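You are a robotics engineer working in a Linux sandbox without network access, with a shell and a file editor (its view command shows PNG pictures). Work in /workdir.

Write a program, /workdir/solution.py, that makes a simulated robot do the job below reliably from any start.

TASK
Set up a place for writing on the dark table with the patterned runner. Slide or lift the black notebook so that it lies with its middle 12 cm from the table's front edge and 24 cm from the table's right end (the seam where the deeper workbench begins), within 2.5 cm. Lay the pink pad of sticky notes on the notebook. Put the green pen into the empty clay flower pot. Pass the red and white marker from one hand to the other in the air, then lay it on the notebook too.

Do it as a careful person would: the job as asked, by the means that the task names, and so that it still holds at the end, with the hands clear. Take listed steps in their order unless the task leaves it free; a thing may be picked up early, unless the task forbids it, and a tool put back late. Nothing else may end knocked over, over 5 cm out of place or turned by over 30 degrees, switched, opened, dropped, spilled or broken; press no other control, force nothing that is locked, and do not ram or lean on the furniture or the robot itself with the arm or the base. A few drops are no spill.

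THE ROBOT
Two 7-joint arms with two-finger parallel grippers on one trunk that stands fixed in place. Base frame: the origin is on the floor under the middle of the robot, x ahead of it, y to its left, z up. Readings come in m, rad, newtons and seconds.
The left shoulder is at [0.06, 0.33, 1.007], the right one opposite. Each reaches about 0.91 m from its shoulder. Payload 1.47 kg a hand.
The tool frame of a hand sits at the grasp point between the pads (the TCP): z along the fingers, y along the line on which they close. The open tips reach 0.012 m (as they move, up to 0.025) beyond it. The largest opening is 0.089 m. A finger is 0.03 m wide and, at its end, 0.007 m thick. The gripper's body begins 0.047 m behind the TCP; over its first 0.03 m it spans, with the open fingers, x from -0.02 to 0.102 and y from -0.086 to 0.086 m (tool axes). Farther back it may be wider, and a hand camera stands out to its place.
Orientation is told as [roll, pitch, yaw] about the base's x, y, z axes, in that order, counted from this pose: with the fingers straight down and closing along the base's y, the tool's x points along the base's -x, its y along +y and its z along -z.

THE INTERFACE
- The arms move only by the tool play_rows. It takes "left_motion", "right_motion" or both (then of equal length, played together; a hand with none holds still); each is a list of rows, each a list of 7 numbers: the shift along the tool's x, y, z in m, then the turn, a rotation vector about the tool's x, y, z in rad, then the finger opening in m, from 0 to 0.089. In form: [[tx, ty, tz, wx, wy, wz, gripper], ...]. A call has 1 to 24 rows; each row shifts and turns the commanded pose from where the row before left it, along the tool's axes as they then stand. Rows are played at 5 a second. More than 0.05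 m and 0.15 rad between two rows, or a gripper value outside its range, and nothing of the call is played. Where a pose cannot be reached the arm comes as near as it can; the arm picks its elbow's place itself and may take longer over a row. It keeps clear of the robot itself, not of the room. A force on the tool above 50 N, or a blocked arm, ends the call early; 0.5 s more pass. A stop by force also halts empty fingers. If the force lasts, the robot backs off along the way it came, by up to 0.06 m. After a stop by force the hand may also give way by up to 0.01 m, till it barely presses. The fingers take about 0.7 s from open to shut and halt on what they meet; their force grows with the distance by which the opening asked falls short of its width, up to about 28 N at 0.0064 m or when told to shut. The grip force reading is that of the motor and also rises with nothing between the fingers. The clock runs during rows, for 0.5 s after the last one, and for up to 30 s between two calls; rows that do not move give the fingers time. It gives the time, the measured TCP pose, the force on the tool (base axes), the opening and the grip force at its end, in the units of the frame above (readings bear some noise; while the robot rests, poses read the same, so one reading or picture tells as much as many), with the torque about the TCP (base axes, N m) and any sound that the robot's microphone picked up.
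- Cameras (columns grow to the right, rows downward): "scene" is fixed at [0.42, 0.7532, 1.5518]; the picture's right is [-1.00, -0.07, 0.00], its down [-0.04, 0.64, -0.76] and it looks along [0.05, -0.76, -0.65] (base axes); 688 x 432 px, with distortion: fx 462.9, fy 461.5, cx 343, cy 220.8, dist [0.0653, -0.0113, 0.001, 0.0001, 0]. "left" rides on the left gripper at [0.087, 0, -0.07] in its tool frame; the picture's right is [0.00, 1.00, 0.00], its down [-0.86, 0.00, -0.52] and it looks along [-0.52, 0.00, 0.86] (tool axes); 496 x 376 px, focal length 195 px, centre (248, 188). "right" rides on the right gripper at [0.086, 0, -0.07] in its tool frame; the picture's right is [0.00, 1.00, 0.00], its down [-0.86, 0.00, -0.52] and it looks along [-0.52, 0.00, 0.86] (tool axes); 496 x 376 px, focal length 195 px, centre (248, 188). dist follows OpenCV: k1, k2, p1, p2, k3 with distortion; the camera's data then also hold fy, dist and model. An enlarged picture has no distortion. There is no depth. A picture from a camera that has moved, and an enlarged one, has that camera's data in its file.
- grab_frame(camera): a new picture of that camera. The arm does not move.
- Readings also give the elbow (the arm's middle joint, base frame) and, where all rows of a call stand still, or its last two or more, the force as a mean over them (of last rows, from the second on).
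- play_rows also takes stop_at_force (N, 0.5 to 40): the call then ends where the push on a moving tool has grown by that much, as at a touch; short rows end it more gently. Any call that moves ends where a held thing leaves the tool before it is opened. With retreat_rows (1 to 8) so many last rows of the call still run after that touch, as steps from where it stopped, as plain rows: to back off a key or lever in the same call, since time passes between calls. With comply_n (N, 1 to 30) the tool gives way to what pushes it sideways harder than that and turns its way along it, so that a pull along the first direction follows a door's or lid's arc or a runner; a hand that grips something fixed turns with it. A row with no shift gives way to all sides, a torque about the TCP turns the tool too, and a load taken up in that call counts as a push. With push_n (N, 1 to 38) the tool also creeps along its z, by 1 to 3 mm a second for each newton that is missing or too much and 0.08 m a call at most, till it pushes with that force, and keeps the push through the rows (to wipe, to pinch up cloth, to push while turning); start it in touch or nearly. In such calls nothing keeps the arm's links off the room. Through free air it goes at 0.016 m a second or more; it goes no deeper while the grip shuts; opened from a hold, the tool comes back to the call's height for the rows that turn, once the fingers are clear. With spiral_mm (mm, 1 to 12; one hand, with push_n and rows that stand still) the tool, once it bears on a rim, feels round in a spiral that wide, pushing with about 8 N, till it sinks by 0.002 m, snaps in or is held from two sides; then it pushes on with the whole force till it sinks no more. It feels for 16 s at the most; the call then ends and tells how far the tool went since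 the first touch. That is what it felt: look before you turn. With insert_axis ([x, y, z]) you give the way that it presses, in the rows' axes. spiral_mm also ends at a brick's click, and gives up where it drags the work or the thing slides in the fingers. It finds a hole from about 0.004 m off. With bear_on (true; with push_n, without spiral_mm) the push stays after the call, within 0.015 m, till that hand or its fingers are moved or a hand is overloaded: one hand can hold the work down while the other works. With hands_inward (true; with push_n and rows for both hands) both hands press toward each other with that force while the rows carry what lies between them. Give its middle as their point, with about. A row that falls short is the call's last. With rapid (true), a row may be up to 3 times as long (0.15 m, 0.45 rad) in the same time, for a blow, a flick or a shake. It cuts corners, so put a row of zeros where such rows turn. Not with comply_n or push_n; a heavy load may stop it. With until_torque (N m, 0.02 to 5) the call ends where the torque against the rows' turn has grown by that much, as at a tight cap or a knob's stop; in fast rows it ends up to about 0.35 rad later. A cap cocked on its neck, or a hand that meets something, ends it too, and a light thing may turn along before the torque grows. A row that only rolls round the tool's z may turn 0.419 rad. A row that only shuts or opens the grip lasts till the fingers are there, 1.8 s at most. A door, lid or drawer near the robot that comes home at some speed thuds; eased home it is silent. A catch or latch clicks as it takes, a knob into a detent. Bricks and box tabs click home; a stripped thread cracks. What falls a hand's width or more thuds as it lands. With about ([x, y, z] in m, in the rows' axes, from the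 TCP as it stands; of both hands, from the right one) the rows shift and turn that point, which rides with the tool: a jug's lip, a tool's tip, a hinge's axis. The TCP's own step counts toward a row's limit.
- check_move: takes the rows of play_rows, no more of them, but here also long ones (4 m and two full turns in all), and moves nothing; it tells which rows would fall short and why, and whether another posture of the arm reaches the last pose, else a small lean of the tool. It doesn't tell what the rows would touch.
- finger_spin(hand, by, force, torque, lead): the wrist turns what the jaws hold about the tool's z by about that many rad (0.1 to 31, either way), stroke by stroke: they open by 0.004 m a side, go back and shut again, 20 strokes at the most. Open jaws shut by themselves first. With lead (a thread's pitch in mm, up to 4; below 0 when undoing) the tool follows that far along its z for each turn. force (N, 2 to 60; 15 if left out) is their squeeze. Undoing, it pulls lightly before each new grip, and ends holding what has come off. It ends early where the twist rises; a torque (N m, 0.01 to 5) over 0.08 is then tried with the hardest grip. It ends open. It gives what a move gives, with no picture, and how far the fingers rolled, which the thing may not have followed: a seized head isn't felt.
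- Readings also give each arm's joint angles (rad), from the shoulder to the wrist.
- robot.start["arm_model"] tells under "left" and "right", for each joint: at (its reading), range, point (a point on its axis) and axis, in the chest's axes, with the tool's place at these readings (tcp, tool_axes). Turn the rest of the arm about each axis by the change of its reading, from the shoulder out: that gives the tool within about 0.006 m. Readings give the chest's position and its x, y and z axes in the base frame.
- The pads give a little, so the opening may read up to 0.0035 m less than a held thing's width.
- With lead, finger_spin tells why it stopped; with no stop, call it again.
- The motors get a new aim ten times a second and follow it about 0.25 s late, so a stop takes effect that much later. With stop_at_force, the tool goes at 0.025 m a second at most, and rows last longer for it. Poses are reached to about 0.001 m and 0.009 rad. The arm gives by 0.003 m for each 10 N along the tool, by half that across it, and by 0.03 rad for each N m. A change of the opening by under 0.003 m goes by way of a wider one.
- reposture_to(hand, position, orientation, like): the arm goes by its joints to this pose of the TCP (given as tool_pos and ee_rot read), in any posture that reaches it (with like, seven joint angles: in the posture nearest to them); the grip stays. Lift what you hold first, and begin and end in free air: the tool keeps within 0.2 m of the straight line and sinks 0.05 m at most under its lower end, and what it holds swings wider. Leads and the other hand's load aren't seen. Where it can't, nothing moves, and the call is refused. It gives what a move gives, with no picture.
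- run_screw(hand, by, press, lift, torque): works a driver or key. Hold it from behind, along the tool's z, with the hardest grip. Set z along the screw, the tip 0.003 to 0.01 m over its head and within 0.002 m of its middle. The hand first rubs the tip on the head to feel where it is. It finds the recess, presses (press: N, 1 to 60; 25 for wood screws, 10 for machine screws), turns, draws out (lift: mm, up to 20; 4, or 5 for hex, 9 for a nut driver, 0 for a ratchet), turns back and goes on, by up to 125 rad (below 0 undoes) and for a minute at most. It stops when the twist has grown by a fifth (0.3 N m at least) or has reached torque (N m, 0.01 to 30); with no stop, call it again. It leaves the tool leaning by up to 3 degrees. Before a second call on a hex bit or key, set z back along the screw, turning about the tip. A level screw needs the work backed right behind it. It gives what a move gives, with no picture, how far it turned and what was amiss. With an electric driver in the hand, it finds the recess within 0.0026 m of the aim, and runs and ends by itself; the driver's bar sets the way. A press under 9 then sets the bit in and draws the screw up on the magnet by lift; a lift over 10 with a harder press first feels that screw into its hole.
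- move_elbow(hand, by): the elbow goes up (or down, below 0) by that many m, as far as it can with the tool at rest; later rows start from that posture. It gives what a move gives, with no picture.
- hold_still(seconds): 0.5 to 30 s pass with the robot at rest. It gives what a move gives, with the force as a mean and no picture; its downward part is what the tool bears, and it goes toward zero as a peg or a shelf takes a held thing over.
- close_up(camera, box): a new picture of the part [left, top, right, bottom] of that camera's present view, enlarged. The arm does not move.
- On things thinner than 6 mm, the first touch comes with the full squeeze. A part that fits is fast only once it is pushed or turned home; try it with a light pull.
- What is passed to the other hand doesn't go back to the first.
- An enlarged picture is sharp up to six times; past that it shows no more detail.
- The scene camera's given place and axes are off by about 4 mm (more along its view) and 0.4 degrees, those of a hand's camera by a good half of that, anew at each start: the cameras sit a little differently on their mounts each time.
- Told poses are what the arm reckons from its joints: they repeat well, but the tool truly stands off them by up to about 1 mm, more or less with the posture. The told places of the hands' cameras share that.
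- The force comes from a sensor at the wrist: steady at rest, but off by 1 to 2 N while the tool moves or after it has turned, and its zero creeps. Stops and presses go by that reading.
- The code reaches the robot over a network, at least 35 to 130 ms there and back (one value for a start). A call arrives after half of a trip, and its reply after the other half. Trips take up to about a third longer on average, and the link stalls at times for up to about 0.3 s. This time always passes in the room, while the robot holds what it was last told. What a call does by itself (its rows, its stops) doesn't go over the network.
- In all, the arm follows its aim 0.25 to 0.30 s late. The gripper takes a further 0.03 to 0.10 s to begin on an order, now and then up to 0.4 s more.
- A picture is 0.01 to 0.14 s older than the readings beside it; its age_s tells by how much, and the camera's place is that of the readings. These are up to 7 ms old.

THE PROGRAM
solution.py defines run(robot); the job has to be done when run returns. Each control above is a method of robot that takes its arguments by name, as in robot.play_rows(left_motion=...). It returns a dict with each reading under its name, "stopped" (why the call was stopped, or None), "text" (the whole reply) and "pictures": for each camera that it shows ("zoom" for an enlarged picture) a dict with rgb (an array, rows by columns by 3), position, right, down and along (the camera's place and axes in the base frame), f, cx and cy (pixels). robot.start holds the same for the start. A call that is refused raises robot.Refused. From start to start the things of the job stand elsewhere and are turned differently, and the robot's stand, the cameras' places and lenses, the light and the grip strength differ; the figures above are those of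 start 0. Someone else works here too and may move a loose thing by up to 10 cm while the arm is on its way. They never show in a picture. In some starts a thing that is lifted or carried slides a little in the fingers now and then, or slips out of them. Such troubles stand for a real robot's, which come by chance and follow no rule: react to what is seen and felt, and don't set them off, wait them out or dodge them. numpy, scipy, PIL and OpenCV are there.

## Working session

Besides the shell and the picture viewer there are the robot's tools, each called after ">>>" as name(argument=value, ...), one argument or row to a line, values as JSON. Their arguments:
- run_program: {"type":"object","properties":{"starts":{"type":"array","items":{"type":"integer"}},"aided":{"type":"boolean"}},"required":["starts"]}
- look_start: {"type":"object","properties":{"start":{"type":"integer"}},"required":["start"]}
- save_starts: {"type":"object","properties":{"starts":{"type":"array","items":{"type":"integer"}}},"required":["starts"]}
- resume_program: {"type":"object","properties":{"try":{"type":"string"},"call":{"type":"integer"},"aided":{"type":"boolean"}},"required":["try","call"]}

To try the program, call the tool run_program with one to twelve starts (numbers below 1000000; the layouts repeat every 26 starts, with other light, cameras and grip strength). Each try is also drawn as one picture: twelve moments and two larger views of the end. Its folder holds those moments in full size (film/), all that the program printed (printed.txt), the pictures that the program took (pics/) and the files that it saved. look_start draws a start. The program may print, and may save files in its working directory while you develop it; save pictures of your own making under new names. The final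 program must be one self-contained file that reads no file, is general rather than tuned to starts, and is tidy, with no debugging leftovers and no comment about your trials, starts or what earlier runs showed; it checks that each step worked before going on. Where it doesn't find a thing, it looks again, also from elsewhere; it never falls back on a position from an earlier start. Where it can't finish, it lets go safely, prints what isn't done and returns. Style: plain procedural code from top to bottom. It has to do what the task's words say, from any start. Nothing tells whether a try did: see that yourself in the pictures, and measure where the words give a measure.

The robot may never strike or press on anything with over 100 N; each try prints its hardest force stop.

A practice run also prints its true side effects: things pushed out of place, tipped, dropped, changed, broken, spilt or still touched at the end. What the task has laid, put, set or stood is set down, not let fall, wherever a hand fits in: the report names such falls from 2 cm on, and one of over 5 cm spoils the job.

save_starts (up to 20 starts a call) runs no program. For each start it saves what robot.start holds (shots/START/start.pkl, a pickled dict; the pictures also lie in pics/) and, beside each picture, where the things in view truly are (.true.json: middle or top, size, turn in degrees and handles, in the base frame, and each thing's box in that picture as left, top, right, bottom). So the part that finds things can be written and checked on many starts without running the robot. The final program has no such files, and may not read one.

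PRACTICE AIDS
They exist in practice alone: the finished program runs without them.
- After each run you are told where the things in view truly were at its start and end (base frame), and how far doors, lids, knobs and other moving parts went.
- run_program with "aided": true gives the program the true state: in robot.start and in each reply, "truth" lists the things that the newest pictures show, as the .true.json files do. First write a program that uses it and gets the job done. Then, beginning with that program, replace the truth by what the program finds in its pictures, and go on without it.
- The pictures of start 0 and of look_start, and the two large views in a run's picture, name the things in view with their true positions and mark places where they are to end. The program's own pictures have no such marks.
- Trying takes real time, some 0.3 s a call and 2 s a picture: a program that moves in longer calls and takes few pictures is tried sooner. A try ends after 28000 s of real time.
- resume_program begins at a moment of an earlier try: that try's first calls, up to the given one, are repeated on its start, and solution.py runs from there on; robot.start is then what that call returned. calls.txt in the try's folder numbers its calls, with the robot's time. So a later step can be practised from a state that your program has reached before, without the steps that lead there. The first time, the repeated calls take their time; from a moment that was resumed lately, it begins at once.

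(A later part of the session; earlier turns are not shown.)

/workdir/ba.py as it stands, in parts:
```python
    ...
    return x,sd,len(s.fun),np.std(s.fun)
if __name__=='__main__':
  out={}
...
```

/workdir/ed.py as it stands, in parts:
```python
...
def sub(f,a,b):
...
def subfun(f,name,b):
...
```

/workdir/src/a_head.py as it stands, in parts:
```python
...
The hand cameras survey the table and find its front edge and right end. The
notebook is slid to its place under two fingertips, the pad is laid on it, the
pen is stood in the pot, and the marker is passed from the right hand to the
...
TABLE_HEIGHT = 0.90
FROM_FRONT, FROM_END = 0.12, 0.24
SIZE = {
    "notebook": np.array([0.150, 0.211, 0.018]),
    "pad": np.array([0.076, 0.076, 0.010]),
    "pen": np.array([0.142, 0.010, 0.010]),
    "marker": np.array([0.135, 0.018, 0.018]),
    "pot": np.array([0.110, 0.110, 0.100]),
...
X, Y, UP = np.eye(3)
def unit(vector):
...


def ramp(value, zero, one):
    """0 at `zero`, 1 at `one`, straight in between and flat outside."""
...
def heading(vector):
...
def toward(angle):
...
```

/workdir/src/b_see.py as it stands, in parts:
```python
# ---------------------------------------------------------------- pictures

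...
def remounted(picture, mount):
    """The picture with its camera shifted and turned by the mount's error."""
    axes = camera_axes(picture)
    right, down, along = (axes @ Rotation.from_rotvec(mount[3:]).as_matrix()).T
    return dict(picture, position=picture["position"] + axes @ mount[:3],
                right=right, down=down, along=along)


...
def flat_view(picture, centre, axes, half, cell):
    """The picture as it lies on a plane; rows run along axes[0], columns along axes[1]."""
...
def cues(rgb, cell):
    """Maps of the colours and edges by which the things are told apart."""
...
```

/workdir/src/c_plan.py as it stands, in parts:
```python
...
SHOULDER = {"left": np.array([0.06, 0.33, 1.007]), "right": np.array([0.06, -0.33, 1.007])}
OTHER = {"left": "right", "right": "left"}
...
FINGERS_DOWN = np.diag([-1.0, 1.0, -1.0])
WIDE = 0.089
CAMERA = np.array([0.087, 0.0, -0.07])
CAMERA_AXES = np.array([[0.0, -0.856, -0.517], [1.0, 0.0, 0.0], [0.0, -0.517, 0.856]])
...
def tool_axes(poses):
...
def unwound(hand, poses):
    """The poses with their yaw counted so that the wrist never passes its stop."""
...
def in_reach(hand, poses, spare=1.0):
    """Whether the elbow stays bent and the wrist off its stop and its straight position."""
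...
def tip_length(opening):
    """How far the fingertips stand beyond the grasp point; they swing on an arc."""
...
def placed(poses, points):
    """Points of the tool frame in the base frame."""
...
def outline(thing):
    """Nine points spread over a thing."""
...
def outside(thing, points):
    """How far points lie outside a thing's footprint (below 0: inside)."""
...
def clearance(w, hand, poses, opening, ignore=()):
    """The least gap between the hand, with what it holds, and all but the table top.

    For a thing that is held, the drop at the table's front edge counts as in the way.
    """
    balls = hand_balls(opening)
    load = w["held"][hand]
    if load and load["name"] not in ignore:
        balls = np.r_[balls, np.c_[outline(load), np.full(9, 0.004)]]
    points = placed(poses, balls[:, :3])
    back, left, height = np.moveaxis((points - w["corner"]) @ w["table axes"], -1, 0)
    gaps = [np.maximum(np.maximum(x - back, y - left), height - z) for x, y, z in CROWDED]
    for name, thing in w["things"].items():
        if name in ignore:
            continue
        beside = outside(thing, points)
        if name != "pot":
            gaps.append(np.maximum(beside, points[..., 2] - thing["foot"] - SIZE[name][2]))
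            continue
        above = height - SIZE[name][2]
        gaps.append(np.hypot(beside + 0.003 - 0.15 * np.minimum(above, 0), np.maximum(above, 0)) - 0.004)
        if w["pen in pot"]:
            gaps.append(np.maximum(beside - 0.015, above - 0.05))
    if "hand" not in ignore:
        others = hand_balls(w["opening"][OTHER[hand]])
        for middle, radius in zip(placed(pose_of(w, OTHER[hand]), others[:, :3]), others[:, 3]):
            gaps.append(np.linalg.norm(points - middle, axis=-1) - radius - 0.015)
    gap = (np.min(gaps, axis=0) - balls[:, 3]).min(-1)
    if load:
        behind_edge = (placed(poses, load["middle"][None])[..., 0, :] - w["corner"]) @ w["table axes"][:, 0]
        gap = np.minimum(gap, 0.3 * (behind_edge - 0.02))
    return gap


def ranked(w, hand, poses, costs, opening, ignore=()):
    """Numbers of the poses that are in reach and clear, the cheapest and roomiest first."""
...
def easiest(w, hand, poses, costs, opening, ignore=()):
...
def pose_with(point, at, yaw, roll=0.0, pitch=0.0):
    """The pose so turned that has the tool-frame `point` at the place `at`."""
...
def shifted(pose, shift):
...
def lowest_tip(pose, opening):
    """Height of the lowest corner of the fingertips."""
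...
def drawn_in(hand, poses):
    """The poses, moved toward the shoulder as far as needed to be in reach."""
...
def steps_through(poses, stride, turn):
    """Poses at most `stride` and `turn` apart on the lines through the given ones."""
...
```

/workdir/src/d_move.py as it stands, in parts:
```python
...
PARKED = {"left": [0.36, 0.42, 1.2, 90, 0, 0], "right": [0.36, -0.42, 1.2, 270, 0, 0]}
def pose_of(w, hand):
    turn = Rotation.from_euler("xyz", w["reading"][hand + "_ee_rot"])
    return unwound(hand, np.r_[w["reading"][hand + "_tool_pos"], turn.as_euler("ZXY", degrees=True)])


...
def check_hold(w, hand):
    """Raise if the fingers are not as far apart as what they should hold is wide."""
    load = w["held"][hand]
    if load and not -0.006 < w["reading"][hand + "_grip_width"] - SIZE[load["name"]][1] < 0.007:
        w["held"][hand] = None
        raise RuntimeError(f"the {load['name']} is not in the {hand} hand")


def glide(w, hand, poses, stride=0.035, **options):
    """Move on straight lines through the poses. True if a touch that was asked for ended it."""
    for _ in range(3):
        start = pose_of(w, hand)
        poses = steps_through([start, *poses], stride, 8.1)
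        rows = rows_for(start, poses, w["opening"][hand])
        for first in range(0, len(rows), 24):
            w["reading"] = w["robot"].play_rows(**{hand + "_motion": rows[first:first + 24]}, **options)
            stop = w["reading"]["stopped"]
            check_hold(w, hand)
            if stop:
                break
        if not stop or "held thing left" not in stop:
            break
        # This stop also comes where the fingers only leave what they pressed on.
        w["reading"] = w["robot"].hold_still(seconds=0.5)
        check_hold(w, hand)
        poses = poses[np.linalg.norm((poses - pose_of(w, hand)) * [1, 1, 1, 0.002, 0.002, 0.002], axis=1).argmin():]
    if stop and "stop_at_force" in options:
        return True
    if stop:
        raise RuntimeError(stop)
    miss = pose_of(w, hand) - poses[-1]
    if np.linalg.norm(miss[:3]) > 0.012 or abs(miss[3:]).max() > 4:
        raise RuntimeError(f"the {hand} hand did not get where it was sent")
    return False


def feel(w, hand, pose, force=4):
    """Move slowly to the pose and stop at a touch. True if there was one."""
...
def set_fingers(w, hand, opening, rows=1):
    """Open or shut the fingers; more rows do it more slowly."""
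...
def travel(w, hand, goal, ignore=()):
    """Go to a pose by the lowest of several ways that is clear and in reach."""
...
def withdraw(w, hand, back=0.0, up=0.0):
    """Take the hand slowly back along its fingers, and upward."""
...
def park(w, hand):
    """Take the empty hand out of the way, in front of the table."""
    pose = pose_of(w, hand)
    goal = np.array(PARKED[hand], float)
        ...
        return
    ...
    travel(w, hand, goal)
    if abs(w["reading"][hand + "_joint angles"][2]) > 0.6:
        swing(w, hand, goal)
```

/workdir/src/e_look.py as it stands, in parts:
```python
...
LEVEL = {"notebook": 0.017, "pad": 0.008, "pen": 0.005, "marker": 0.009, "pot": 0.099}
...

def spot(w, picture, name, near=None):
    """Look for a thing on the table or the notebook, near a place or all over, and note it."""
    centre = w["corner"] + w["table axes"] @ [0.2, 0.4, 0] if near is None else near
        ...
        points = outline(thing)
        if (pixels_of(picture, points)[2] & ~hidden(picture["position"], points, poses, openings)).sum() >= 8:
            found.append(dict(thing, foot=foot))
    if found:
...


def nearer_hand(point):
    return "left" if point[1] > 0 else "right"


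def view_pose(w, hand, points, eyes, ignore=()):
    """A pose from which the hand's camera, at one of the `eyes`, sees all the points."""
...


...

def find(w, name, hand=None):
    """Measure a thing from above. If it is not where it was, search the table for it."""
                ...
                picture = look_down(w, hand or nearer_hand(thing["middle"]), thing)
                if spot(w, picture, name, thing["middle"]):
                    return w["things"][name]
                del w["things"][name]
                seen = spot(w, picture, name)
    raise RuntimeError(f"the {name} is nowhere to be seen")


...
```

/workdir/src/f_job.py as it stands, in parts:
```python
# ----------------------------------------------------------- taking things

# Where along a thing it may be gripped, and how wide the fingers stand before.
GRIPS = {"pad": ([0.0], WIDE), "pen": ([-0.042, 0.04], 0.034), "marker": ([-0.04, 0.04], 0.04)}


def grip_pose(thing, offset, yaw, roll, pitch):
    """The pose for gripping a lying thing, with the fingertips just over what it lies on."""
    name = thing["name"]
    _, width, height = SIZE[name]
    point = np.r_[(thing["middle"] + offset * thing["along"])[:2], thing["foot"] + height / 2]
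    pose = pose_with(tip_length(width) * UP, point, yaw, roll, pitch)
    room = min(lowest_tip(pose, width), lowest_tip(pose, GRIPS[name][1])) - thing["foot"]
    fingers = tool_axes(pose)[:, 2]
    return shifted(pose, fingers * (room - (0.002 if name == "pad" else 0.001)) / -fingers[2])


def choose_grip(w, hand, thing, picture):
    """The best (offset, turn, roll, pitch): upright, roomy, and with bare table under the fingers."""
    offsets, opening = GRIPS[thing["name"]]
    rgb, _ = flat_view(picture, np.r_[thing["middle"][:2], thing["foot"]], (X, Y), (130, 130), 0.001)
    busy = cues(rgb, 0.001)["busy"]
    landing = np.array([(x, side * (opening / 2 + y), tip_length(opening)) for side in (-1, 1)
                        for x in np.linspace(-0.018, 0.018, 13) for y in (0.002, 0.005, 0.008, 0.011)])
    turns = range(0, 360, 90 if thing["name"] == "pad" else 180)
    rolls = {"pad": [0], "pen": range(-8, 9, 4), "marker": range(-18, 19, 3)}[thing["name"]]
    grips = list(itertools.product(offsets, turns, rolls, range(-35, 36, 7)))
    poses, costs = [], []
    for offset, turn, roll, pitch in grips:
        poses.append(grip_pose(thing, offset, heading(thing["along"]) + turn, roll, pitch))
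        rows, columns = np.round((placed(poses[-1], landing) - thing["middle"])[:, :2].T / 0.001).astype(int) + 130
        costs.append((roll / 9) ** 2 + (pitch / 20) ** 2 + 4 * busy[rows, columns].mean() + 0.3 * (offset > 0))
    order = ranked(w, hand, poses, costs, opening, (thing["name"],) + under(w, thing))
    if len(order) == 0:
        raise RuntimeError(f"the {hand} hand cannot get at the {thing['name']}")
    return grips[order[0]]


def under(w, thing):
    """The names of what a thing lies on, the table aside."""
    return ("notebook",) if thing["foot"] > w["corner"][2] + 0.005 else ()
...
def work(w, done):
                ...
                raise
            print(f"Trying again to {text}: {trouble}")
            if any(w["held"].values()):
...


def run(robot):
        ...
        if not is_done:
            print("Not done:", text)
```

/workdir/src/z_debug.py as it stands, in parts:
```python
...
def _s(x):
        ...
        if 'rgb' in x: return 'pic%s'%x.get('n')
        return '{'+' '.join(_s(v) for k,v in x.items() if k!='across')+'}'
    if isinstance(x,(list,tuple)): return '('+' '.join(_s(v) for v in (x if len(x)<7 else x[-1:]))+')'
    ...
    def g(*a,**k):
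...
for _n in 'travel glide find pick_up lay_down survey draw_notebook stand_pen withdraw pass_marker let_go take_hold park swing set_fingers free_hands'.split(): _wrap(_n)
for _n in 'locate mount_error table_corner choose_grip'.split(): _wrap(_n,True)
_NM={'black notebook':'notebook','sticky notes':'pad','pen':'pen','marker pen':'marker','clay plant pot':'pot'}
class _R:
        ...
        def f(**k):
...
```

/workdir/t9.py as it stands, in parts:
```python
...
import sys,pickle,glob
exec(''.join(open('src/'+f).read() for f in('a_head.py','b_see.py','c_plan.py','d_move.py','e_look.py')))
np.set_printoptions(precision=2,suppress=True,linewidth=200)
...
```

View /workdir/pics/m1.png

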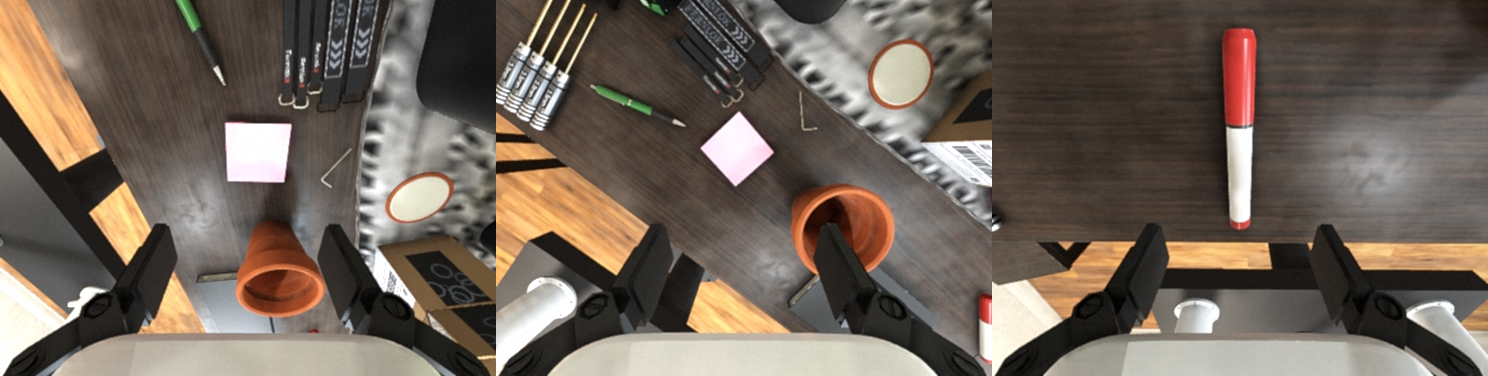

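```bash
cd /workdir && python3 - <<'E'
from ed import *
# ---- plan: a held thing may sag
sub('c_plan.py','''    if load and load["name"] not in ignore:
        balls = np.r_[balls, np.c_[outline(load), np.full(9, 0.004)]]
    points = placed(poses, balls[:, :3])
''','''    points, radii = placed(poses, balls[:, :3]), balls[:, 3]
    if load and load["name"] not in ignore:
        carried = placed(poses, outline(load))
        sagged = carried - 0.4 * np.linalg.norm((carried - poses[..., None, :3])[..., :2], axis=-1)[..., None] * UP
        points, radii = np.concatenate([points, carried, sagged], axis=-2), np.r_[radii, np.full(18, 0.004)]
''')
sub('c_plan.py','''(np.min(gaps, axis=0) - balls[:, 3]).min(-1)''','''(np.min(gaps, axis=0) - radii).min(-1)''')
sub('c_plan.py','''    For a thing that is held, the drop at the table's front edge counts as in the way.''','''    A held thing gets room to sag, and the drop at the table's front edge counts as in its way.''')
# ---- look
sub('e_look.py','''def spot(w, picture, name, near=None):
    """Look for a thing on the table or the notebook, near a place or all over, and note it."""''','''def spot(w, picture, name, near=None, in_view=8):
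    """Look for a thing on the table or the notebook, near a place or all over, and note it.

    It counts only if `in_view` of its nine points are in the picture and not behind a hand.
    """''')
sub('e_look.py','''.sum() >= 8:
            found.append(dict(thing, foot=foot))''','''.sum() >= in_view:
            found.append(dict(thing, foot=foot, picture=picture))''')
sub('e_look.py','''def nearer_hand(point):''','''def still_there(w, picture, thing):
    """Look again from close by, and return the thing as it is now. Raise if it has been moved."""
    name = thing["name"]
    if spot(w, picture, name, thing["middle"], 4):
        now = w["things"][name]
        if np.linalg.norm(now["middle"] - thing["middle"]) < 0.013 and abs(turn_between(thing, now)) < 10:
            return now
    raise RuntimeError(f"the {name} is no longer where it was")


def turn_between(before, after):
    period = 90 if before["name"] == "pad" else 360
    return (heading(after["along"]) - heading(before["along"]) + period / 2) % period - period / 2


def nearer_hand(point):''')
subfun('e_look.py','view_pose','''
def view_pose(w, hand, points, eyes):
    """A pose from which the hand's camera, at one of the `eyes`, sees all the points."""
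    poses, costs = [], []
    for (number, eye), yaw, roll, pitch in itertools.product(enumerate(eyes), range(0, 360, 20),
                                                             (-20, 0, 20), (-20, 0, 20)):
        pose = pose_with(CAMERA, eye, yaw, roll, pitch)
        x, y, depth = ((points - eye) @ tool_axes(pose) @ CAMERA_AXES).T
        if (abs(x) < 1.05 * depth).all() and (-0.8 * depth < y).all() and (y < 0.1 * depth).all():
            poses.append(pose)
            costs.append(0.3 * number + (abs(roll) + abs(pitch)) / 100)
    return easiest(w, hand, poses, costs, WIDE)
''')
open('src/f_job.py','w').write('''# ----------------------------------------------------------- taking things

# Where along a thing it may be gripped, the best place first, and how wide the fingers stand before.
GRIPS = {"pad": ([0.0], WIDE), "pen": ([-0.042, 0.04], 0.032), "marker": ([-0.04, 0.04, -0.055, 0.055], 0.038)}


def under(w, thing):
    """The names of what a thing lies on, the table aside."""
    return ("notebook",) if thing["foot"] > w["corner"][2] + 0.005 else ()


def grip_pose(thing, offset, yaw, roll, pitch):
    """The pose for gripping a lying thing, with the fingertips just over what it lies on."""
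    name = thing["name"]
    _, width, height = SIZE[name]
    point = np.r_[(thing["middle"] + offset * thing["along"])[:2], thing["foot"] + height / 2]
    pose = pose_with(tip_length(width) * UP, point, yaw, roll, pitch)
    room = min(lowest_tip(pose, width), lowest_tip(pose, GRIPS[name][1])) - thing["foot"]
    fingers = tool_axes(pose)[:, 2]
    return shifted(pose, fingers * (room - (0.0015 if name == "pad" else 0.0007)) / -fingers[2])


def choose_grip(w, hand, thing, offsets):
    """The best (offset, turn, roll, pitch, opening): upright, roomy, and with bare table under the fingers."""
    name = thing["name"]
    rgb, _ = flat_view(thing["picture"], np.r_[thing["middle"][:2], thing["foot"]], (X, Y), (130, 130), 0.001)
    busy = cues(rgb, 0.001)["busy"]
    turns = range(0, 360, 90 if name == "pad" else 180)
    rolls = {"pad": (-3, 0, 3), "pen": range(-12, 13, 4), "marker": range(-21, 22, 3)}[name]
    grips = list(itertools.product(offsets, turns, rolls, range(-42, 43, 7)))
    poses = [grip_pose(thing, offset, heading(thing["along"]) + turn, *tilt) for offset, turn, *tilt in grips]
    costs = np.array([(roll / (2 if name == "pad" else 9)) ** 2 + (pitch / 20) ** 2 + 0.3 * offsets.index(offset) ** 2
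                      for offset, _, roll, pitch in grips])
    for opening in (GRIPS[name][1], SIZE[name][1] + 0.008):
        landing = np.array([(x, side * (opening / 2 + y), tip_length(opening)) for side in (-1, 1)
                            for x in np.linspace(-0.018, 0.018, 13) for y in (0.002, 0.005, 0.008, 0.011)])
        cells = np.round((placed(np.array(poses), landing) - thing["middle"]) / 0.001).astype(int) + 130
        clutter = busy[cells[..., 0], cells[..., 1]].mean(1)
        order = ranked(w, hand, poses, costs + 4 * clutter, opening, (name,) + under(w, thing))
        if len(order):
            return grips[order[0]] + (opening,)
    raise RuntimeError(f"the {hand} hand cannot get at the {name}")


def note_load(w, hand, thing):
    """Note how a thing sits between the fingers, in the tool frame."""
    pose = pose_of(w, hand)
    axes = tool_axes(pose)
    along = thing["along"] if thing["name"] != "pad" else toward(pose[3])
    w["held"][hand] = {"name": thing["name"], "middle": (thing["middle"] - pose[:3]) @ axes * [1, 0, 1],
                       "along": unit(along @ axes * [1, 0, 1]), "across": Y}
    check_hold(w, hand)


def take_hold(w, hand, thing):
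    set_fingers(w, hand, max(SIZE[thing["name"]][1] - 0.014, 0.0), 3)
    note_load(w, hand, thing)


def has_slid(w, hand, picture):
    """Note from the other hand's picture how the pen or marker sits now. True if that has changed."""
    load, pose = w["held"][hand], pose_of(w, hand)
    along, closing = (tool_axes(pose) @ load[axis] for axis in ("along", "across"))
    seen = locate(picture, load["name"], placed(pose, load["middle"])[0], (0.03, 0.045),
                  (along, np.cross(closing, along)), in_hand=True)
    if not seen:
        pause(w, hand)
        raise RuntimeError(f"the {load['name']} is not to be seen in the {hand} hand")
    note_load(w, hand, seen)
    return np.linalg.norm(outline(w["held"][hand]) - outline(load), axis=1).max() > 0.012


def level_pitch(load):
    """The pitch of the hand at which its load is level."""
    return np.degrees(np.arctan(load["along"][2] / load["along"][0]))


def pick_up(w, hand, thing, offsets=()):
    """Go to a thing, look again from just over it, grip it and lift it a little."""
    name = thing["name"]
    park(w, OTHER[hand])
    offset, turn, roll, pitch, opening = choose_grip(w, hand, thing, [*offsets, *GRIPS[name][0]])
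    pose = unwound(hand, grip_pose(thing, offset, heading(thing["along"]) + turn, roll, pitch))
    over = drawn_in(hand, shifted(pose, 0.045 * UP))
    w["opening"][hand] = WIDE if clearance(w, hand, over, WIDE) > 0.012 else opening
    travel(w, hand, over)
    now = still_there(w, snap(w, hand), thing)
    pose = unwound(hand, grip_pose(now, offset, pose[3] + turn_between(thing, now), roll, pitch))
    w["opening"][hand] = opening
    try:
        glide(w, hand, [shifted(pose, 0.024 * UP)], 0.008)
        if feel(w, hand, pose):
            if pose_of(w, hand)[2] > pose[2] + 0.003:
                raise RuntimeError(f"a finger met something beside the {name}")
            withdraw(w, hand, up=0.001)
        take_hold(w, hand, now)
    except RuntimeError:
        set_fingers(w, hand, opening)
        glide(w, hand, [over])
        raise
    del w["things"][name]
    withdraw(w, hand, up=0.04)


def let_go(w, hand):
    """Open the fingers slowly and just enough, and return the thing as it is left."""
    load, w["held"][hand] = w["held"][hand], None
    name, pose = load["name"], pose_of(w, hand)
    set_fingers(w, hand, GRIPS[name][1], 5)
    middle = placed(pose, load["middle"])[0]
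    return {"name": name, "middle": middle, "foot": middle[2] - SIZE[name][2] / 2,
            "along": toward(heading(tool_axes(pose) @ load["along"]))}


def lay_down(w, hand, places, foot, ignore=()):
    """Lay what the hand holds level at the best of the places (point, direction, cost)."""
    load = w["held"][hand]
    name = load["name"]
    if name == "pad":
        turns, tilts, tolerable = range(0, 360, 90), list(itertools.product((-4, 0, 4), (-10, -5, 0, 5, 10))), 5
    else:
        turns, tilts, tolerable = (0, 180), [(roll, 0) for roll in range(-25, 26, 5)], 15
    poses, costs = [], []
    for (point, direction, cost), turn, (roll, pitch) in itertools.product(places, turns, tilts):
        middle = np.r_[point[:2], foot + SIZE[name][2] / 2]
        poses.append(unwound(hand, pose_with(load["middle"], middle, direction + turn, roll, level_pitch(load) + pitch)))
        costs.append(cost + abs(poses[-1][3] - pose_of(w, hand)[3]) / 180 + np.hypot(roll, pitch) / tolerable)
    pose = easiest(w, hand, poses, costs, GRIPS[name][1], ignore)
    travel(w, hand, drawn_in(hand, shifted(pose, 0.035 * UP)))
    if not feel(w, hand, shifted(pose, -0.008 * UP), 3):
        raise RuntimeError(f"there is nothing under the {name}")
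    if pose_of(w, hand)[2] > pose[2] + 0.005:
        # It has sagged and touches with one end: a firmer push turns it level in the fingers.
        feel(w, hand, pose, 9)
    withdraw(w, hand, up=0.001)
    w["things"][name] = let_go(w, hand)
    withdraw(w, hand, back=0.05)


def free_hands(w):
    """Set down on a free part of the table whatever is still held, and park both hands."""
    for hand in sorted(SHOULDER, key=lambda side: bool(w["held"][side])):
        if w["held"][hand]:
            here = pose_of(w, hand)[:3]
            points = [w["corner"] + w["table axes"] @ [back, left, 0]
                      for back in (0.11, 0.16, 0.25) for left in np.arange(0.1, 0.72 if back < 0.2 else 0.4, 0.05)]
            lay_down(w, hand, [(point, direction, 3 * np.linalg.norm(point - here) + direction / 180)
                               for point in points for direction in (0, 90)], w["corner"][2])
        park(w, hand)


# ------------------------------------------------------------ the notebook

def notebook_goal(w):
    return w["corner"] + w["table axes"] @ [FROM_FRONT, FROM_END, LEVEL["notebook"]]


def notebook_is_placed(w, within=0.016):
    return np.linalg.norm((find(w, "notebook", "right")["middle"] - notebook_goal(w))[:2]) < within


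def notebook_track(w, notebook):
    """Poses of the notebook's middle on the roomiest way to its goal, ending square to the table."""
    start = np.r_[notebook["middle"], heading(notebook["along"]), 0, 0]
    turn = (heading(w["table axes"][:, 0]) - start[3] + 90) % 180 - 90
    end = np.r_[notebook_goal(w), start[3] + turn, 0, 0]
    back = w["table axes"][:, 0]
    others = [thing for name, thing in w["things"].items() if name != "notebook" and not under(w, thing)]
    points = np.vstack([outline(thing) if thing["name"] != "pot" else
                        [thing["middle"] + 0.043 * toward(angle) for angle in range(0, 360, 20)] for thing in others])
    best = (-np.inf, None)
    for lane, (leave, join) in itertools.product((0.085, 0.07, 0.05, 0.035), ((0.4, 0.7), (0.05, 0.85), (0.05, 1))):
        corners = [start + share * (end - start) for share in (leave, join)]
        corners = [shifted(pose, (lane - (pose[:3] - w["corner"]) @ back) * back) for pose in corners]
        for track in ([start, end], [start] + corners + [end]):
            steps = steps_through(track, 0.01, 3)
            gaps = [outside({"name": "notebook", "middle": pose[:3], "along": toward(pose[3])}, points).min()
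                    for pose in steps]
            merit = -np.sum(ramp(np.array(gaps), 0.02, -0.03) ** 2) - 0.002 * len(steps)
            if merit > best[0]:
                best = (merit, np.vstack([start, steps]))
    return best[1]


def draw_notebook(w):
    """Press two fingertips on the cover, clear of its band, and draw it toward its goal."""
    notebook = w["things"]["notebook"]
    track = notebook_track(w, notebook)
    choices = []
    for hand, spread, ahead, aside, turn in itertools.product(SHOULDER, (0.075, 0.015), (0, -0.03),
                                                              np.arange(-0.08, 0.081, 0.02), (0, 180)):
        poses = np.array([shifted(pose, ahead * toward(pose[3]) + aside * toward(pose[3] + 90)) for pose in track])
        poses += [0, 0, tip_length(spread) + 0.001, turn, 0, 0]
        poses[:, 3] += unwound(hand, poses[0])[3] - poses[0, 3]
        good = in_reach(hand, poses) & (clearance(w, hand, poses, spread, ("notebook", "hand")) > 0.004)
        count = np.argmin(np.r_[good, False])
        merit = count + 200 * spread - 150 * np.hypot(ahead, aside) - 2 * (hand == "left") + (turn == 180)
        if count >= min(len(poses), 6):
            choices.append((merit, hand, spread, poses[:count]))
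    if not choices:
        raise RuntimeError("no hand can get at the notebook")
    _, hand, spread, poses = max(choices, key=lambda choice: choice[0])
    park(w, OTHER[hand])
    w["opening"][hand] = spread
    travel(w, hand, drawn_in(hand, shifted(poses[0], 0.035 * UP)))
    try:
        if not feel(w, hand, shifted(poses[0], -0.008 * UP), 3):
            raise RuntimeError("the fingers did not meet the notebook")
        still_there(w, snap(w, hand), notebook)
        w["reading"] = w["robot"].play_rows(**{hand + "_motion": [[0.0] * 6 + [spread]] * 2}, push_n=12)
        poses[:, 2] = pose_of(w, hand)[2]
        glide(w, hand, poses[1:], 0.012, push_n=12)
        w["things"]["notebook"] = dict(notebook, middle=track[len(poses) - 1][:3])
    finally:
        withdraw(w, hand, up=0.05)


def slide_notebook(w):
    """The notebook lags a little behind the fingers, so it may take more than one stroke."""
    for _ in range(6):
        if notebook_is_placed(w, 0.007):
            return
        draw_notebook(w)


def lay_on_notebook(w, hand, spots):
    """Lay what the hand holds at the best of the spots: (back, left) from the cover's middle, turn and cost."""
    notebook = w["things"]["notebook"]
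    along = notebook["along"] * np.sign(notebook["along"][0])
    places = [(notebook["middle"] + back * along + left * np.cross(UP, along), heading(along) + turn, cost)
              for back, left, turn, cost in spots]
    lay_down(w, hand, places, w["corner"][2] + SIZE["notebook"][2], ("notebook",))


def lies_on_notebook(w, name):
    """Whether the notebook's latest picture shows the thing wholly on its cover."""
    notebook = w["things"]["notebook"]
    if not spot(w, notebook["picture"], name, w["things"].get(name, notebook)["middle"]):
        find(w, name)
    thing = w["things"][name]
    return bool(under(w, thing)) and outside(notebook, outline(thing)).max() < 0.01


# ----------------------------------------------------------------- the pad

def lay_pad(w):
    pad = find(w, "pad")
    hand = nearer_hand(pad["middle"])
    pick_up(w, hand, pad)
    lay_on_notebook(w, hand, [(back, left, turn, abs(turn) / 20 - 10 * back + 20 * abs(left - 0.05))
                              for back in (-0.005, -0.02) for left in (0.05, 0.056, -0.055)
                              for turn in (0, -20, 20, 45)])


def pad_is_laid(w):
    return lies_on_notebook(w, "pad")


# ----------------------------------------------------------------- the pen

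def potting_poses(w, hand):
    """Poses with the pen's free end on the pot's floor and over its rim, the hand tipped over."""
    load, pot = w["held"][hand], w["things"]["pot"]
    free = load["along"] * np.sign(load["along"] @ (load["middle"] - tip_length(0.01) * UP))
    end = load["middle"] + free * SIZE["pen"][0] / 2
    floor = np.r_[pot["middle"][:2], pot["foot"] + 0.008]
    poses, costs = [], []
    for yaw, pitch in itertools.product(range(0, 360, 10), range(-100, 101, 4)):
        down = tool_axes(np.array([0, 0, 0, yaw, 0, pitch])) @ free
        lean = np.degrees(np.arccos(-down[2]))
        if 12 < lean < 28:
            poses.append(pose_with(end, floor + 0.018 * unit(down * [1, 1, 0]), yaw, 0, pitch))
            costs.append(abs(pitch) / 40)
    overs = [shifted(pose, 0.115 * UP) for pose in poses]
    roomy = ranked(w, hand, overs, costs, 0.01)
    order = [number for number in ranked(w, hand, poses, costs, 0.025, ("pen",)) if number in roomy]
    if not order:
        raise RuntimeError("the hand cannot get over the pot")
    return unwound(hand, [poses[order[0]], overs[order[0]]])


def watch_pen(w, hand):
    """Bring the other hand's camera to where it sees the held pen from its side, and the pot."""
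    watcher, pose, pot = OTHER[hand], pose_of(w, hand), w["things"]["pot"]
    side = tool_axes(pose)[:, 1]
    side = side * np.sign(side @ (SHOULDER[watcher] - pot["middle"]))
    eyes = [pot["middle"] + away * toward(heading(side) + swerve) + up * UP
            for swerve in (0, -25, 25) for away, up in ((0.22, 0.19), (0.28, 0.24))]
    points = np.r_[outline(pot), placed(pose, outline(w["held"][hand]))]
    w["opening"][watcher] = WIDE
    travel(w, watcher, view_pose(w, watcher, points, eyes))


def stand_pen(w):
    """Grip the pen near one end, tip the hand over and lower the other end to the pot's floor."""
    if pen_is_in_pot(w):
        return
    pen = find(w, "pen")
    hand = nearer_hand(pen["middle"])
    pick_up(w, hand, pen)
    for _ in range(4):
        pot = w["things"]["pot"]
        pose, over = potting_poses(w, hand)
        travel(w, hand, over)
        watch_pen(w, hand)
        picture = snap(w, OTHER[hand])
        if not spot(w, picture, "pot", pot["middle"], 4) and not spot(w, picture, "pot", None, 4):
            raise RuntimeError("the pot is no longer where it was")
        if has_slid(w, hand, picture) or np.linalg.norm(w["things"]["pot"]["middle"] - pot["middle"]) > 0.01:
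            continue
        feel(w, hand, shifted(pose, -0.008 * UP), 3)
        if pose_of(w, hand)[2] < pose[2] + 0.025 and spot(w, snap(w, OTHER[hand]), "pot", pot["middle"], 4):
            break
        glide(w, hand, [over], 0.015)
    else:
        raise RuntimeError("the pen did not go down into the pot")
    withdraw(w, hand, up=0.002)
    let_go(w, hand)
    w["pen in pot"] = True
    withdraw(w, hand, back=0.03, up=0.015)
    withdraw(w, hand, back=0.03, up=0.06)


def pen_is_in_pot(w):
    pot = find(w, "pot")
    rgb, _ = flat_view(pot["picture"], pot["middle"], (X, Y), (50, 50), 0.001)
    mouth = np.hypot(*np.mgrid[-50:51, -50:51]) < 50
    w["pen in pot"] = cues(rgb, 0.001)["green"][mouth].sum() > 60
    return w["pen in pot"]


# -------------------------------------------------------------- the marker

def receiving_pose(giver_pose, load, taker):
    """The pose in which the other hand, leaning in from its own side, takes the marker's free end."""
    middle, along = placed(giver_pose, load["middle"])[0], tool_axes(giver_pose) @ load["along"]
    ahead = along * np.sign(load["along"] @ (tip_length(0.018) * UP - load["middle"]))
    roll = 50 * np.sign(ahead[0]) * (1 if taker == "right" else -1)
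    closing = Rotation.from_rotvec(np.radians(roll) * ahead).apply(unit(np.cross(UP, ahead)))
    angles = Rotation.from_matrix(np.column_stack([ahead, closing, np.cross(ahead, closing)])).as_euler("ZXY", True)
    return unwound(taker, pose_with((tip_length(0.018) - 0.01) * UP, middle - 0.022 * ahead, *angles))


def meeting_poses(w, giver):
    """Where the giver holds the marker out, level and over the notebook, and where the taker waits."""
    taker, load = OTHER[giver], w["held"][giver]
    plans = []
    for back, left, height, yaw in itertools.product((0.01, 0.05), (0, -0.06, 0.06), (0.1, 0.14, 0.19),
                                                     (-30, -15, 0, 15, 30, 150, 165, 180, 195, 210)):
        middle = notebook_goal(w) + w["table axes"] @ [back, left, height]
        roll = 50 * np.sign(toward(yaw)[0]) * (1 if giver == "right" else -1)
        give = unwound(giver, pose_with(load["middle"], middle, yaw, roll, level_pitch(load)))
        take = receiving_pose(give, load, taker)
        way = np.array([shifted(take, -away * tool_axes(take)[:, 2]) for away in (0.08, 0)])
        if in_reach(giver, give, 2) and in_reach(taker, way, 2).all():
            gap = min(clearance(w, giver, give, 0.04, ("hand",)), clearance(w, taker, way, WIDE, ("hand",)).min())
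            far_end = toward(take[3])[0] < 0
            plans.append((10 * ramp(gap, 0.025, 0) + 10 * height + 3 * abs(left + 0.03) + abs(toward(yaw)[1])
                          + 3 * far_end, give, way[0]))
    if not plans:
        raise RuntimeError("the hands have no place to meet")
    return min(plans, key=lambda plan: plan[0])[1:]


def pass_marker(w, giver):
    """Hold the marker out, look at it from the other hand, and take it over."""
    taker = OTHER[giver]
    w["opening"][taker] = WIDE
    for _ in range(3):
        give, ready = meeting_poses(w, giver)
        travel(w, giver, give)
        travel(w, taker, ready)
        if not has_slid(w, giver, snap(w, taker)):
            break
        park(w, taker)
    else:
        raise RuntimeError("the marker keeps sliding in the fingers")
    give, load = pose_of(w, giver), w["held"][giver]
    take = receiving_pose(give, load, taker)
    w["opening"][taker] = 0.05
    try:
        glide(w, taker, [shifted(take, -0.035 * tool_axes(take)[:, 2])], 0.012)
        if feel(w, taker, take, 5) or np.linalg.norm((pose_of(w, taker) - take)[:3]) > 0.004:
            raise RuntimeError("the fingers did not get round the marker")
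        take_hold(w, taker, dict(load, middle=placed(give, load["middle"])[0], along=tool_axes(give) @ load["along"]))
    except RuntimeError:
        set_fingers(w, taker, 0.05)
        glide(w, taker, [ready], 0.015)
        raise
    let_go(w, giver)
    withdraw(w, giver, back=0.09)
    check_hold(w, taker)
    w["marker hand"] = taker
    park(w, giver)


def lay_marker(w):
    """Once the marker has been passed, only the hand that took it over picks it up again."""
    marker = find(w, "marker")
    if w["marker hand"] and np.linalg.norm(marker["middle"] - SHOULDER[w["marker hand"]]) < 0.8:
        pick_up(w, w["marker hand"], marker, [0.0])
    else:
        giver = nearer_hand(marker["middle"])
        pick_up(w, giver, marker)
        pass_marker(w, giver)
    lay_on_notebook(w, w["marker hand"], [(0, left, turn, abs(turn) / 30 + 20 * abs(left + 0.04))
                                          for left in (-0.025, -0.04, -0.055, 0.04) for turn in (0, -15, 15, -30, 30)])


def marker_is_laid(w):
    return lies_on_notebook(w, "marker")


# ----------------------------------------------------------------- the job

STEPS = [
    ("slide the notebook to its place", slide_notebook, notebook_is_placed),
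    ("lay the pad on the notebook", lay_pad, pad_is_laid),
    ("put the pen into the pot", stand_pen, pen_is_in_pot),
    ("pass the marker over and lay it on the notebook", lay_marker, marker_is_laid),
]


def work(w, done):
    """Always do the first step that is not done, and after each look over all that were."""
    tries = [0] * len(STEPS)
    number = 0
    while number < len(STEPS):
        text, action, check = STEPS[number]
        try:
            if any(w["held"].values()):
                free_hands(w)
            if not done[number]:
                action(w)
                done[number], number = True, 0
            elif check(w):
                number += 1
            else:
                raise RuntimeError("it does not look done")
        except (RuntimeError, w["robot"].Refused) as trouble:
            done[number] = False
            tries[number] += 1
            if tries[number] == 7:
                raise
            print(f"Trying again to {text}: {trouble}")
            number = 0


def leave(w):
    """Lower whatever is still held straight down till it rests, let go, and park the hands."""
    for hand in SHOULDER:
        try:
            if w["held"][hand]:
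                pose = pose_of(w, hand)
                feel(w, hand, shifted(pose, (w["corner"][2] - lowest_tip(pose, 0.02)) * UP))
                let_go(w, hand)
                withdraw(w, hand, back=0.03, up=0.05)
            park(w, hand)
        except (RuntimeError, w["robot"].Refused) as trouble:
            print(f"The {hand} hand is not parked: {trouble}")


def run(robot):
    w = {"robot": robot, "reading": robot.start, "things": {}, "pen in pot": False, "marker hand": None,
         "held": {"left": None, "right": None}, "opening": {"left": WIDE, "right": WIDE},
         "mount": {camera: np.zeros(6) for camera in ("left", "right", "scene")},
         "corner": np.array([0.45, -0.4, TABLE_HEIGHT]), "table axes": np.eye(3)}
    done = [False] * len(STEPS)
    try:
        survey(w)
        work(w, done)
    except (RuntimeError, robot.Refused) as trouble:
        print("Stopping:", trouble)
    leave(w)
    for (text, _, _), is_done in zip(STEPS, done):
        if not is_done:
            print("Not done:", text)
''')
sub('d_move.py','''        w["reading"] = w["robot"].hold_still(seconds=0.5)
        check_hold(w, hand)
''','''        pause(w, hand)
''')
sub('d_move.py','''def glide(''','''def pause(w, hand):
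    """Give the fingers a moment to settle, and check that they still hold."""
    w["reading"] = w["robot"].hold_still(seconds=0.5)
    check_hold(w, hand)


def glide(''')
# neighbours are refreshed from the picture in which a thing is found
sub('e_look.py','''                if spot(w, picture, name, thing["middle"]):
                    return w["things"][name]
''','''                if spot(w, picture, name, thing["middle"]):
                    look_around(w, picture, name)
                    return w["things"][name]
''')
sub('e_look.py','''def find(w, name, hand=None):''','''def look_around(w, picture, name):
    """Bring up to date the places of a thing's neighbours, as far as its picture shows them."""
    for other, thing in list(w["things"].items()):
        if other not in (name, "notebook") and not spot(w, picture, other, thing["middle"]):
            spot(w, picture, other)


def find(w, name, hand=None):''')
sub('z_debug.py',"if k!='across')","if k not in('across','picture'))")
sub('z_debug.py',"table_corner choose_grip'","table_corner choose_grip has_slid'")
E
./build.sh
cat > mock.py <<'E'
# kinematic mock: tests the planning only
import sys,json,pickle,io,contextlib,time
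exec(''.join(open('src/'+f).read() for f in('a_head.py','b_see.py','c_plan.py','d_move.py','e_look.py','f_job.py')))
NM={'notebook':'black notebook','pad':'sticky notes','pen':'pen','marker':'marker pen','pot':'clay plant pot'}
class Mock:
    class Refused(Exception): pass
    def __init__(s,n,rng):
        T={}
        for c in ('scene','left','right'):
            for t in json.load(open(f'shots/{n%26}/pics/000_{c}.true.json'))['things']: T[t['name']]=t
        s.T={k:{'name':k,'middle':np.array(T[o]['centre']),'along':toward(T[o]['yaw'])} for k,o in NM.items()}
        s.corner=np.r_[s.T['notebook']['middle'][:2]-[.05,.511],.9]; s.note=[]; s.rng=rng; s.wild=n>=26
        if s.wild:
            k=list(NM)[rng.integers(5)]; t=s.T[k]
            for _ in range(200):
                u=dict(t,middle=t['middle']+rng.uniform(.04,.1)*toward(rng.uniform(0,360)))
                def dense(a): 
                    if a['name']=='pot': return np.array([a['middle']+.05*toward(q) for q in range(0,360,20)])
                    o=outline(a); return np.vstack([np.linspace(o[i],o[j],12) for i,j in((0,2),(2,8),(8,6),(6,0))])
                P=dense(u)-s.corner; c=u['middle']-s.corner
                if c[0]>.04 and P[:,0].max()<.36 and P[:,1].min()>-.05 and P[:,1].max()<.82 and not((P[:,0]>.23)&(P[:,1]>.62)).any() and all(outside(o,dense(u)).min()>.01 and outside(u,dense(o)).min()>.01 for q,o in s.T.items() if q!=k):
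                    s.T[k]=u; s.note.append('%s@%.2f,%.2f'%(k,*c[:2])); break
        s.P={h:np.array(PARKED[h][:3],float) for h in SHOULDER}; s.R={h:tool_axes(np.array(PARKED[h],float)) for h in SHOULDER}
        s.g={h:WIDE for h in SHOULDER}; s.held={h:None for h in SHOULDER}; s.start=s.read(); s.rows=0
    def read(s,stop=None):
        r={'stopped':stop,'text':''}
        for h in SHOULDER:
            r[h+'_tool_pos']=s.P[h].copy(); r[h+'_ee_rot']=Rotation.from_matrix(s.R[h]@FINGERS_DOWN).as_euler('xyz'); r[h+'_grip_width']=s.g[h]; r[h+'_joint angles']=[0]*7
        return r
    def hold_still(s,**k): return s.read()
    def check_move(s,**k): return {'text':''}
    def floor(s,p,but=None):
        if but!='pot' and outside(s.T['pot'],p)<0: return .908
        return .918 if outside(s.T['notebook'],p)<0 else .9
    def play_rows(s,stop_at_force=None,push_n=None,**k):
        (h,rows),=k.items(); h=h[:-7]; assert 1<=len(rows)<=24
        for r in rows:
            r=np.array(r); assert np.linalg.norm(r[:3])<=.05 and np.linalg.norm(r[3:6])<=.15 and 0<=r[6]<=.089,r
            P,R=s.P[h],s.R[h]; s.P[h]=P+R@r[:3]; s.R[h]=R@Rotation.from_rotvec(r[3:6]).as_matrix(); D=s.R[h]@R.T
            names=[s.held[h]] if s.held[h] else ['notebook']+[q for q in('pad','marker') if s.T[q]['middle'][2]>.92] if push_n else []
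            for q in names: t=s.T[q]; t['middle']=s.P[h]+D@(t['middle']-P); t['along']=D@t['along']
            q=s.held[h]; tip=s.P[h]+s.R[h][:,2]*tip_length(s.g[h])
            if q and r[6]>SIZE[q][1]+.002:
                s.held[h]=None; t=s.T[q]; pose=pose_of({'reading':s.read()},h); s.note.append('-%s%s(%d,%d,%d)'%(h[0],q[:3],*pose[3:]))
                if q not in s.held.values() and s.floor(t['middle'])!=.908: t['middle'][2]=s.floor(t['middle'])+SIZE[q][2]/2; t['along']=toward(heading(t['along']))
            elif not q:
                for q in('pad','pen','marker'):
                    t=s.T[q]; d=tip-t['middle']; a=d@t['along']
                    if r[6]<SIZE[q][1]<s.g[h] and abs(a)<.07 and np.linalg.norm(d-a*t['along'])<.014:
                        s.held[h]=q; pose=pose_of({'reading':s.read()},h); s.note.append('+%s%s(%d,%d,%d)'%(h[0],q[:3],*pose[3:]))
                        if s.wild and q!='pad' and s.rng.random()<.3 and t['middle'][2]<.93 and (q=='pen' or h=='right'):
                            D=Rotation.from_rotvec(s.R[h][:,1]*.45*np.sign(np.cross(s.R[h][:,1],d)[2])).as_matrix(); t['middle']=tip-D@d; t['along']=D@t['along']; s.note.append('sag')
            q=s.held[h]; s.g[h]=max(r[6],SIZE[q][1]) if q else r[6]
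            if stop_at_force:
                if tip[2]<s.floor(tip)-.0005: s.P[h][2]+=s.floor(tip)-tip[2]; return s.read('force')
                if q:
                    t=s.T[q]; e=t['middle']-t['along']*np.sign(t['along'][2])*SIZE[q][0]/2
                    if e[2]-SIZE[q][2]/2<s.floor(t['middle']): return s.read('force')
            s.rows+=1
        return s.read()
def snap(w,camera):
    if camera=='scene': return dict(SC,M=w['robot'])
    M=w['robot']; A=M.R[camera]@CAMERA_AXES
    return {'rgb':np.zeros((376,496,3),np.uint8),'position':M.P[camera]+M.R[camera]@CAMERA,'right':A[:,0],'down':A[:,1],'along':A[:,2],'f':195,'cx':248,'cy':188,'M':M}
SC=pickle.load(open('shots/0/start.pkl','rb'))['pictures']['scene']
def locate(picture,name,centre,span,axes=(X,Y),in_hand=False):
    t=picture['M'].T[name]; d=np.array(axes)@(t['middle']-centre)
    if (abs(d)>np.array(span)+.007).any() or (not in_hand and abs(t['along'][2])>.3): return None
    return {'name':name,'middle':centre+d@np.array(axes),'along':t['along'].copy(),'score':.9}
def survey(w):
    M=w['robot']; w['corner']=M.corner
    w['things']={k:dict(t,middle=np.r_[t['middle'][:2],.9+LEVEL[k]],foot=.9) for k,t in M.T.items()}
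def pen_is_in_pot(w):
    find(w,'pot'); M=w['robot']; w['pen in pot']=outside(M.T['pot'],M.T['pen']['middle'])<0; return w['pen in pot']
STEPS[2]=(STEPS[2][0],STEPS[2][1],pen_is_in_pot)
def one(n):
    M=Mock(n,np.random.default_rng(n)); f=io.StringIO()
    with contextlib.redirect_stdout(f): run(M)
    L=[l.replace('Trying again to ','')[:12]+':'+l.split(':')[-1] for l in f.getvalue().split('\n') if l and not l.startswith('Not done')]
    return n,M.rows,' '.join(M.note[:12]),list(dict.fromkeys(L))
if __name__=='__main__':
    from multiprocessing import Pool
    with Pool(2) as p:
        for n,rows,note,L in p.imap(one,eval(sys.argv[1])):
            if L or len(sys.argv)>2: print(n,rows,note,*L,flush=True)
E
export OMP_NUM_THREADS=1 OPENBLAS_NUM_THREADS=1; time python3 mock.py 'range(26)' v
```

```text
1334 solution.py
0 664 +lpad(271,0,-6) -lpad(270,0,-6) +lpen(221,0,0) -lpen(269,0,-68) +rmar(65,0,-6) +lmar(180,50,0) -rmar(179,-50,-6) -lmar(195,15,0)
1 625 +lpad(262,0,-6) -lpad(270,0,-6) +lpen(119,0,0) -lpen(119,0,68) +rmar(232,0,6) +lmar(180,49,0) -rmar(180,-49,7) -lmar(180,10,0)
2 625 +lpad(268,0,-7) -lpad(269,0,-7) +lpen(165,0,0) -lpen(259,0,-68) +rmar(83,3,0) +lmar(195,49,0) -rmar(194,-49,0) -lmar(14,-15,0)
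3 377 +lpad(258,0,0) -lpad(269,0,0) +lpen(239,0,7) -lpen(219,0,72) slide the no: the left hand finds no clear way Stopping: th: the left hand finds no clear way The left han: the left hand finds no clear way
4 389 +lpad(260,0,0) -lpad(270,0,0) +lpen(108,0,-7) -lpen(49,0,-72) slide the no: the left hand finds no clear way Stopping: th: the left hand finds no clear way The left han: the left hand finds no clear way
5 608 +lpad(275,0,-6) -lpad(269,0,-6) +lpen(199,0,0) -lpen(270,0,-68) +rmar(243,0,0) +lmar(179,49,0) -rmar(179,-50,0) -lmar(14,-14,0)
6 613 +lpad(180,0,6) -lpad(180,0,6) +lpen(96,0,0) -lpen(100,0,68) +rmar(268,9,0) +lmar(180,50,0) -rmar(180,-50,0) -lmar(180,10,0)
7 668 +lpad(60,0,0) -lpad(89,0,0) +lpen(91,0,0) -lpen(90,0,0) +lpen(90,0,0) -lpen(89,0,67) +rmar(33,0,0) +lmar(15,-49,0) -rmar(195,-50,0) -lmar(14,-10,0) put the pen : the left hand finds no clear way
8 660 +lpad(260,0,7) -lpad(270,0,6) +lpen(304,0,0) -lpen(299,0,-68) +rmar(355,0,0) +lmar(14,-50,0) -rmar(194,-49,0) -lmar(0,0,0)
9 1003 +lpad(260,0,0) -lpad(270,0,0) +lpen(252,0,0) -lpen(270,0,-68) +rmar(251,0,0) -rmar(270,0,0) +rmar(269,0,0) -rmar(270,0,0) +rmar(269,0,0) -rmar(270,0,0) +rmar(90,0,0) +lmar(180,49,0) pass the mar: the right hand finds no clear way
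10 684 +lpad(258,0,0) -lpad(270,0,0) +lpen(302,0,0) -lpen(300,0,-68) +rmar(171,0,0) +lmar(194,50,0) -rmar(195,-50,0) -lmar(195,14,0)
11 592 +lpad(69,0,0) -lpad(90,0,0) +lpen(139,0,0) -lpen(9,0,-68) +rmar(211,0,0) +lmar(179,49,0) -rmar(180,-50,0) -lmar(0,-9,0)
12 809 +lpad(255,0,0) -lpad(270,0,0) +lpen(119,0,0) -lpen(0,0,0) +lpen(0,0,0) -lpen(0,0,-68) +rmar(167,0,0) +lmar(194,50,0) -rmar(195,-50,0) -lmar(30,-14,0) put the pen : the right hand has no clear pose in reach
13 858 +lpad(270,0,-14) -lpad(270,0,-14) +lpen(222,0,7) -lpen(180,0,6) +lpen(180,0,6) -lpen(190,0,72) +rmar(205,0,6) +lmar(194,50,0) -rmar(194,-50,6) -lmar(30,-14,0) put the pen : the right hand has no clear pose in reach
14 384 +lpad(180,0,6) -lpad(180,0,6) +lpen(102,0,0) -lpen(39,0,-67) slide the no: the left hand finds no clear way Stopping: th: the left hand finds no clear way The left han: the left hand finds no clear way
15 674 +lpad(85,0,0) -lpad(89,0,0) +lpen(162,0,0) -lpen(300,0,-68) +rmar(307,0,-7) +lmar(180,49,0) -rmar(179,-50,-7) -lmar(14,-14,0)
16 596 +lpad(69,0,0) -lpad(90,0,0) +lpen(187,0,0) -lpen(280,0,-68) +rmar(245,3,0) +lmar(14,-50,0) -rmar(194,-50,0) -lmar(0,-10,0)
17 553 +lpad(0,0,0) -lpad(0,0,0) +lpen(85,0,-7) -lpen(90,0,59) +rmar(207,0,0) +lmar(179,49,0) -rmar(180,-50,0) -lmar(194,15,0)
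18 460 +lpad(270,0,-6) -lpad(270,0,-6) +lpen(152,0,0) -lpen(50,0,-68) slide the no: the left hand finds no clear way Stopping: th: the left hand finds no clear way The left han: the left hand finds no clear way
19 650 +lpad(270,0,0) -lpad(270,0,0) +lpen(176,0,0) -lpen(180,0,68) +rmar(259,2,6) +lmar(194,49,0) -rmar(194,-49,7) -lmar(30,-14,0)
20 597 +lpad(98,0,0) -lpad(90,0,0) +lpen(86,0,0) -lpen(109,0,68) +rmar(230,0,6) +lmar(194,50,0) -rmar(194,-50,7) -lmar(30,-14,0)
21 646 +lpad(180,0,6) -lpad(180,0,6) +lpen(221,0,0) -lpen(279,0,-68) +rmar(102,-6,-13) +lmar(180,50,0) -rmar(180,-50,-14) -lmar(195,15,0)
22 605 +lpad(90,0,0) -lpad(90,0,0) +lpen(190,0,0) -lpen(290,0,-68) +rmar(52,0,0) +lmar(15,-49,0) -rmar(194,-50,0) -lmar(0,-10,0)
23 788 +lpad(113,0,0) -lpad(90,0,0) +lpen(152,0,0) -lpen(0,0,0) +lpen(0,0,0) -lpen(0,0,-68) +rmar(101,-6,7) +lmar(180,49,0) -rmar(179,-49,6) -lmar(195,14,0) put the pen : the right hand has no clear pose in reach
24 1268 +lpad(270,0,-6) -lpad(270,0,-6) +lpen(72,0,0) -lpen(90,0,0) +lpen(89,0,0) -lpen(90,0,0) +lpen(89,0,0) -lpen(90,0,0) +lpen(89,0,0) -lpen(90,0,0) +lpen(90,0,0) -lpen(90,0,0) put the pen : the right hand has no clear pose in reach Stopping: th: the right hand has no clear pose in reach
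25 877 +lpad(86,0,0) -lpad(90,0,0) +lpen(65,0,0) -lpen(0,0,0) +lpen(0,0,0) -lpen(0,0,-68) +rmar(299,3,-7) -rmar(360,0,-7) +lmar(0,-3,-6) +rmar(179,-50,0) -lmar(180,50,-6) -rmar(180,0,0) put the pen : the right hand has no clear pose in reach pass the mar: the right hand finds no clear way
real	1m53.810s
user	3m38.513s
sys	0m0.329s
```

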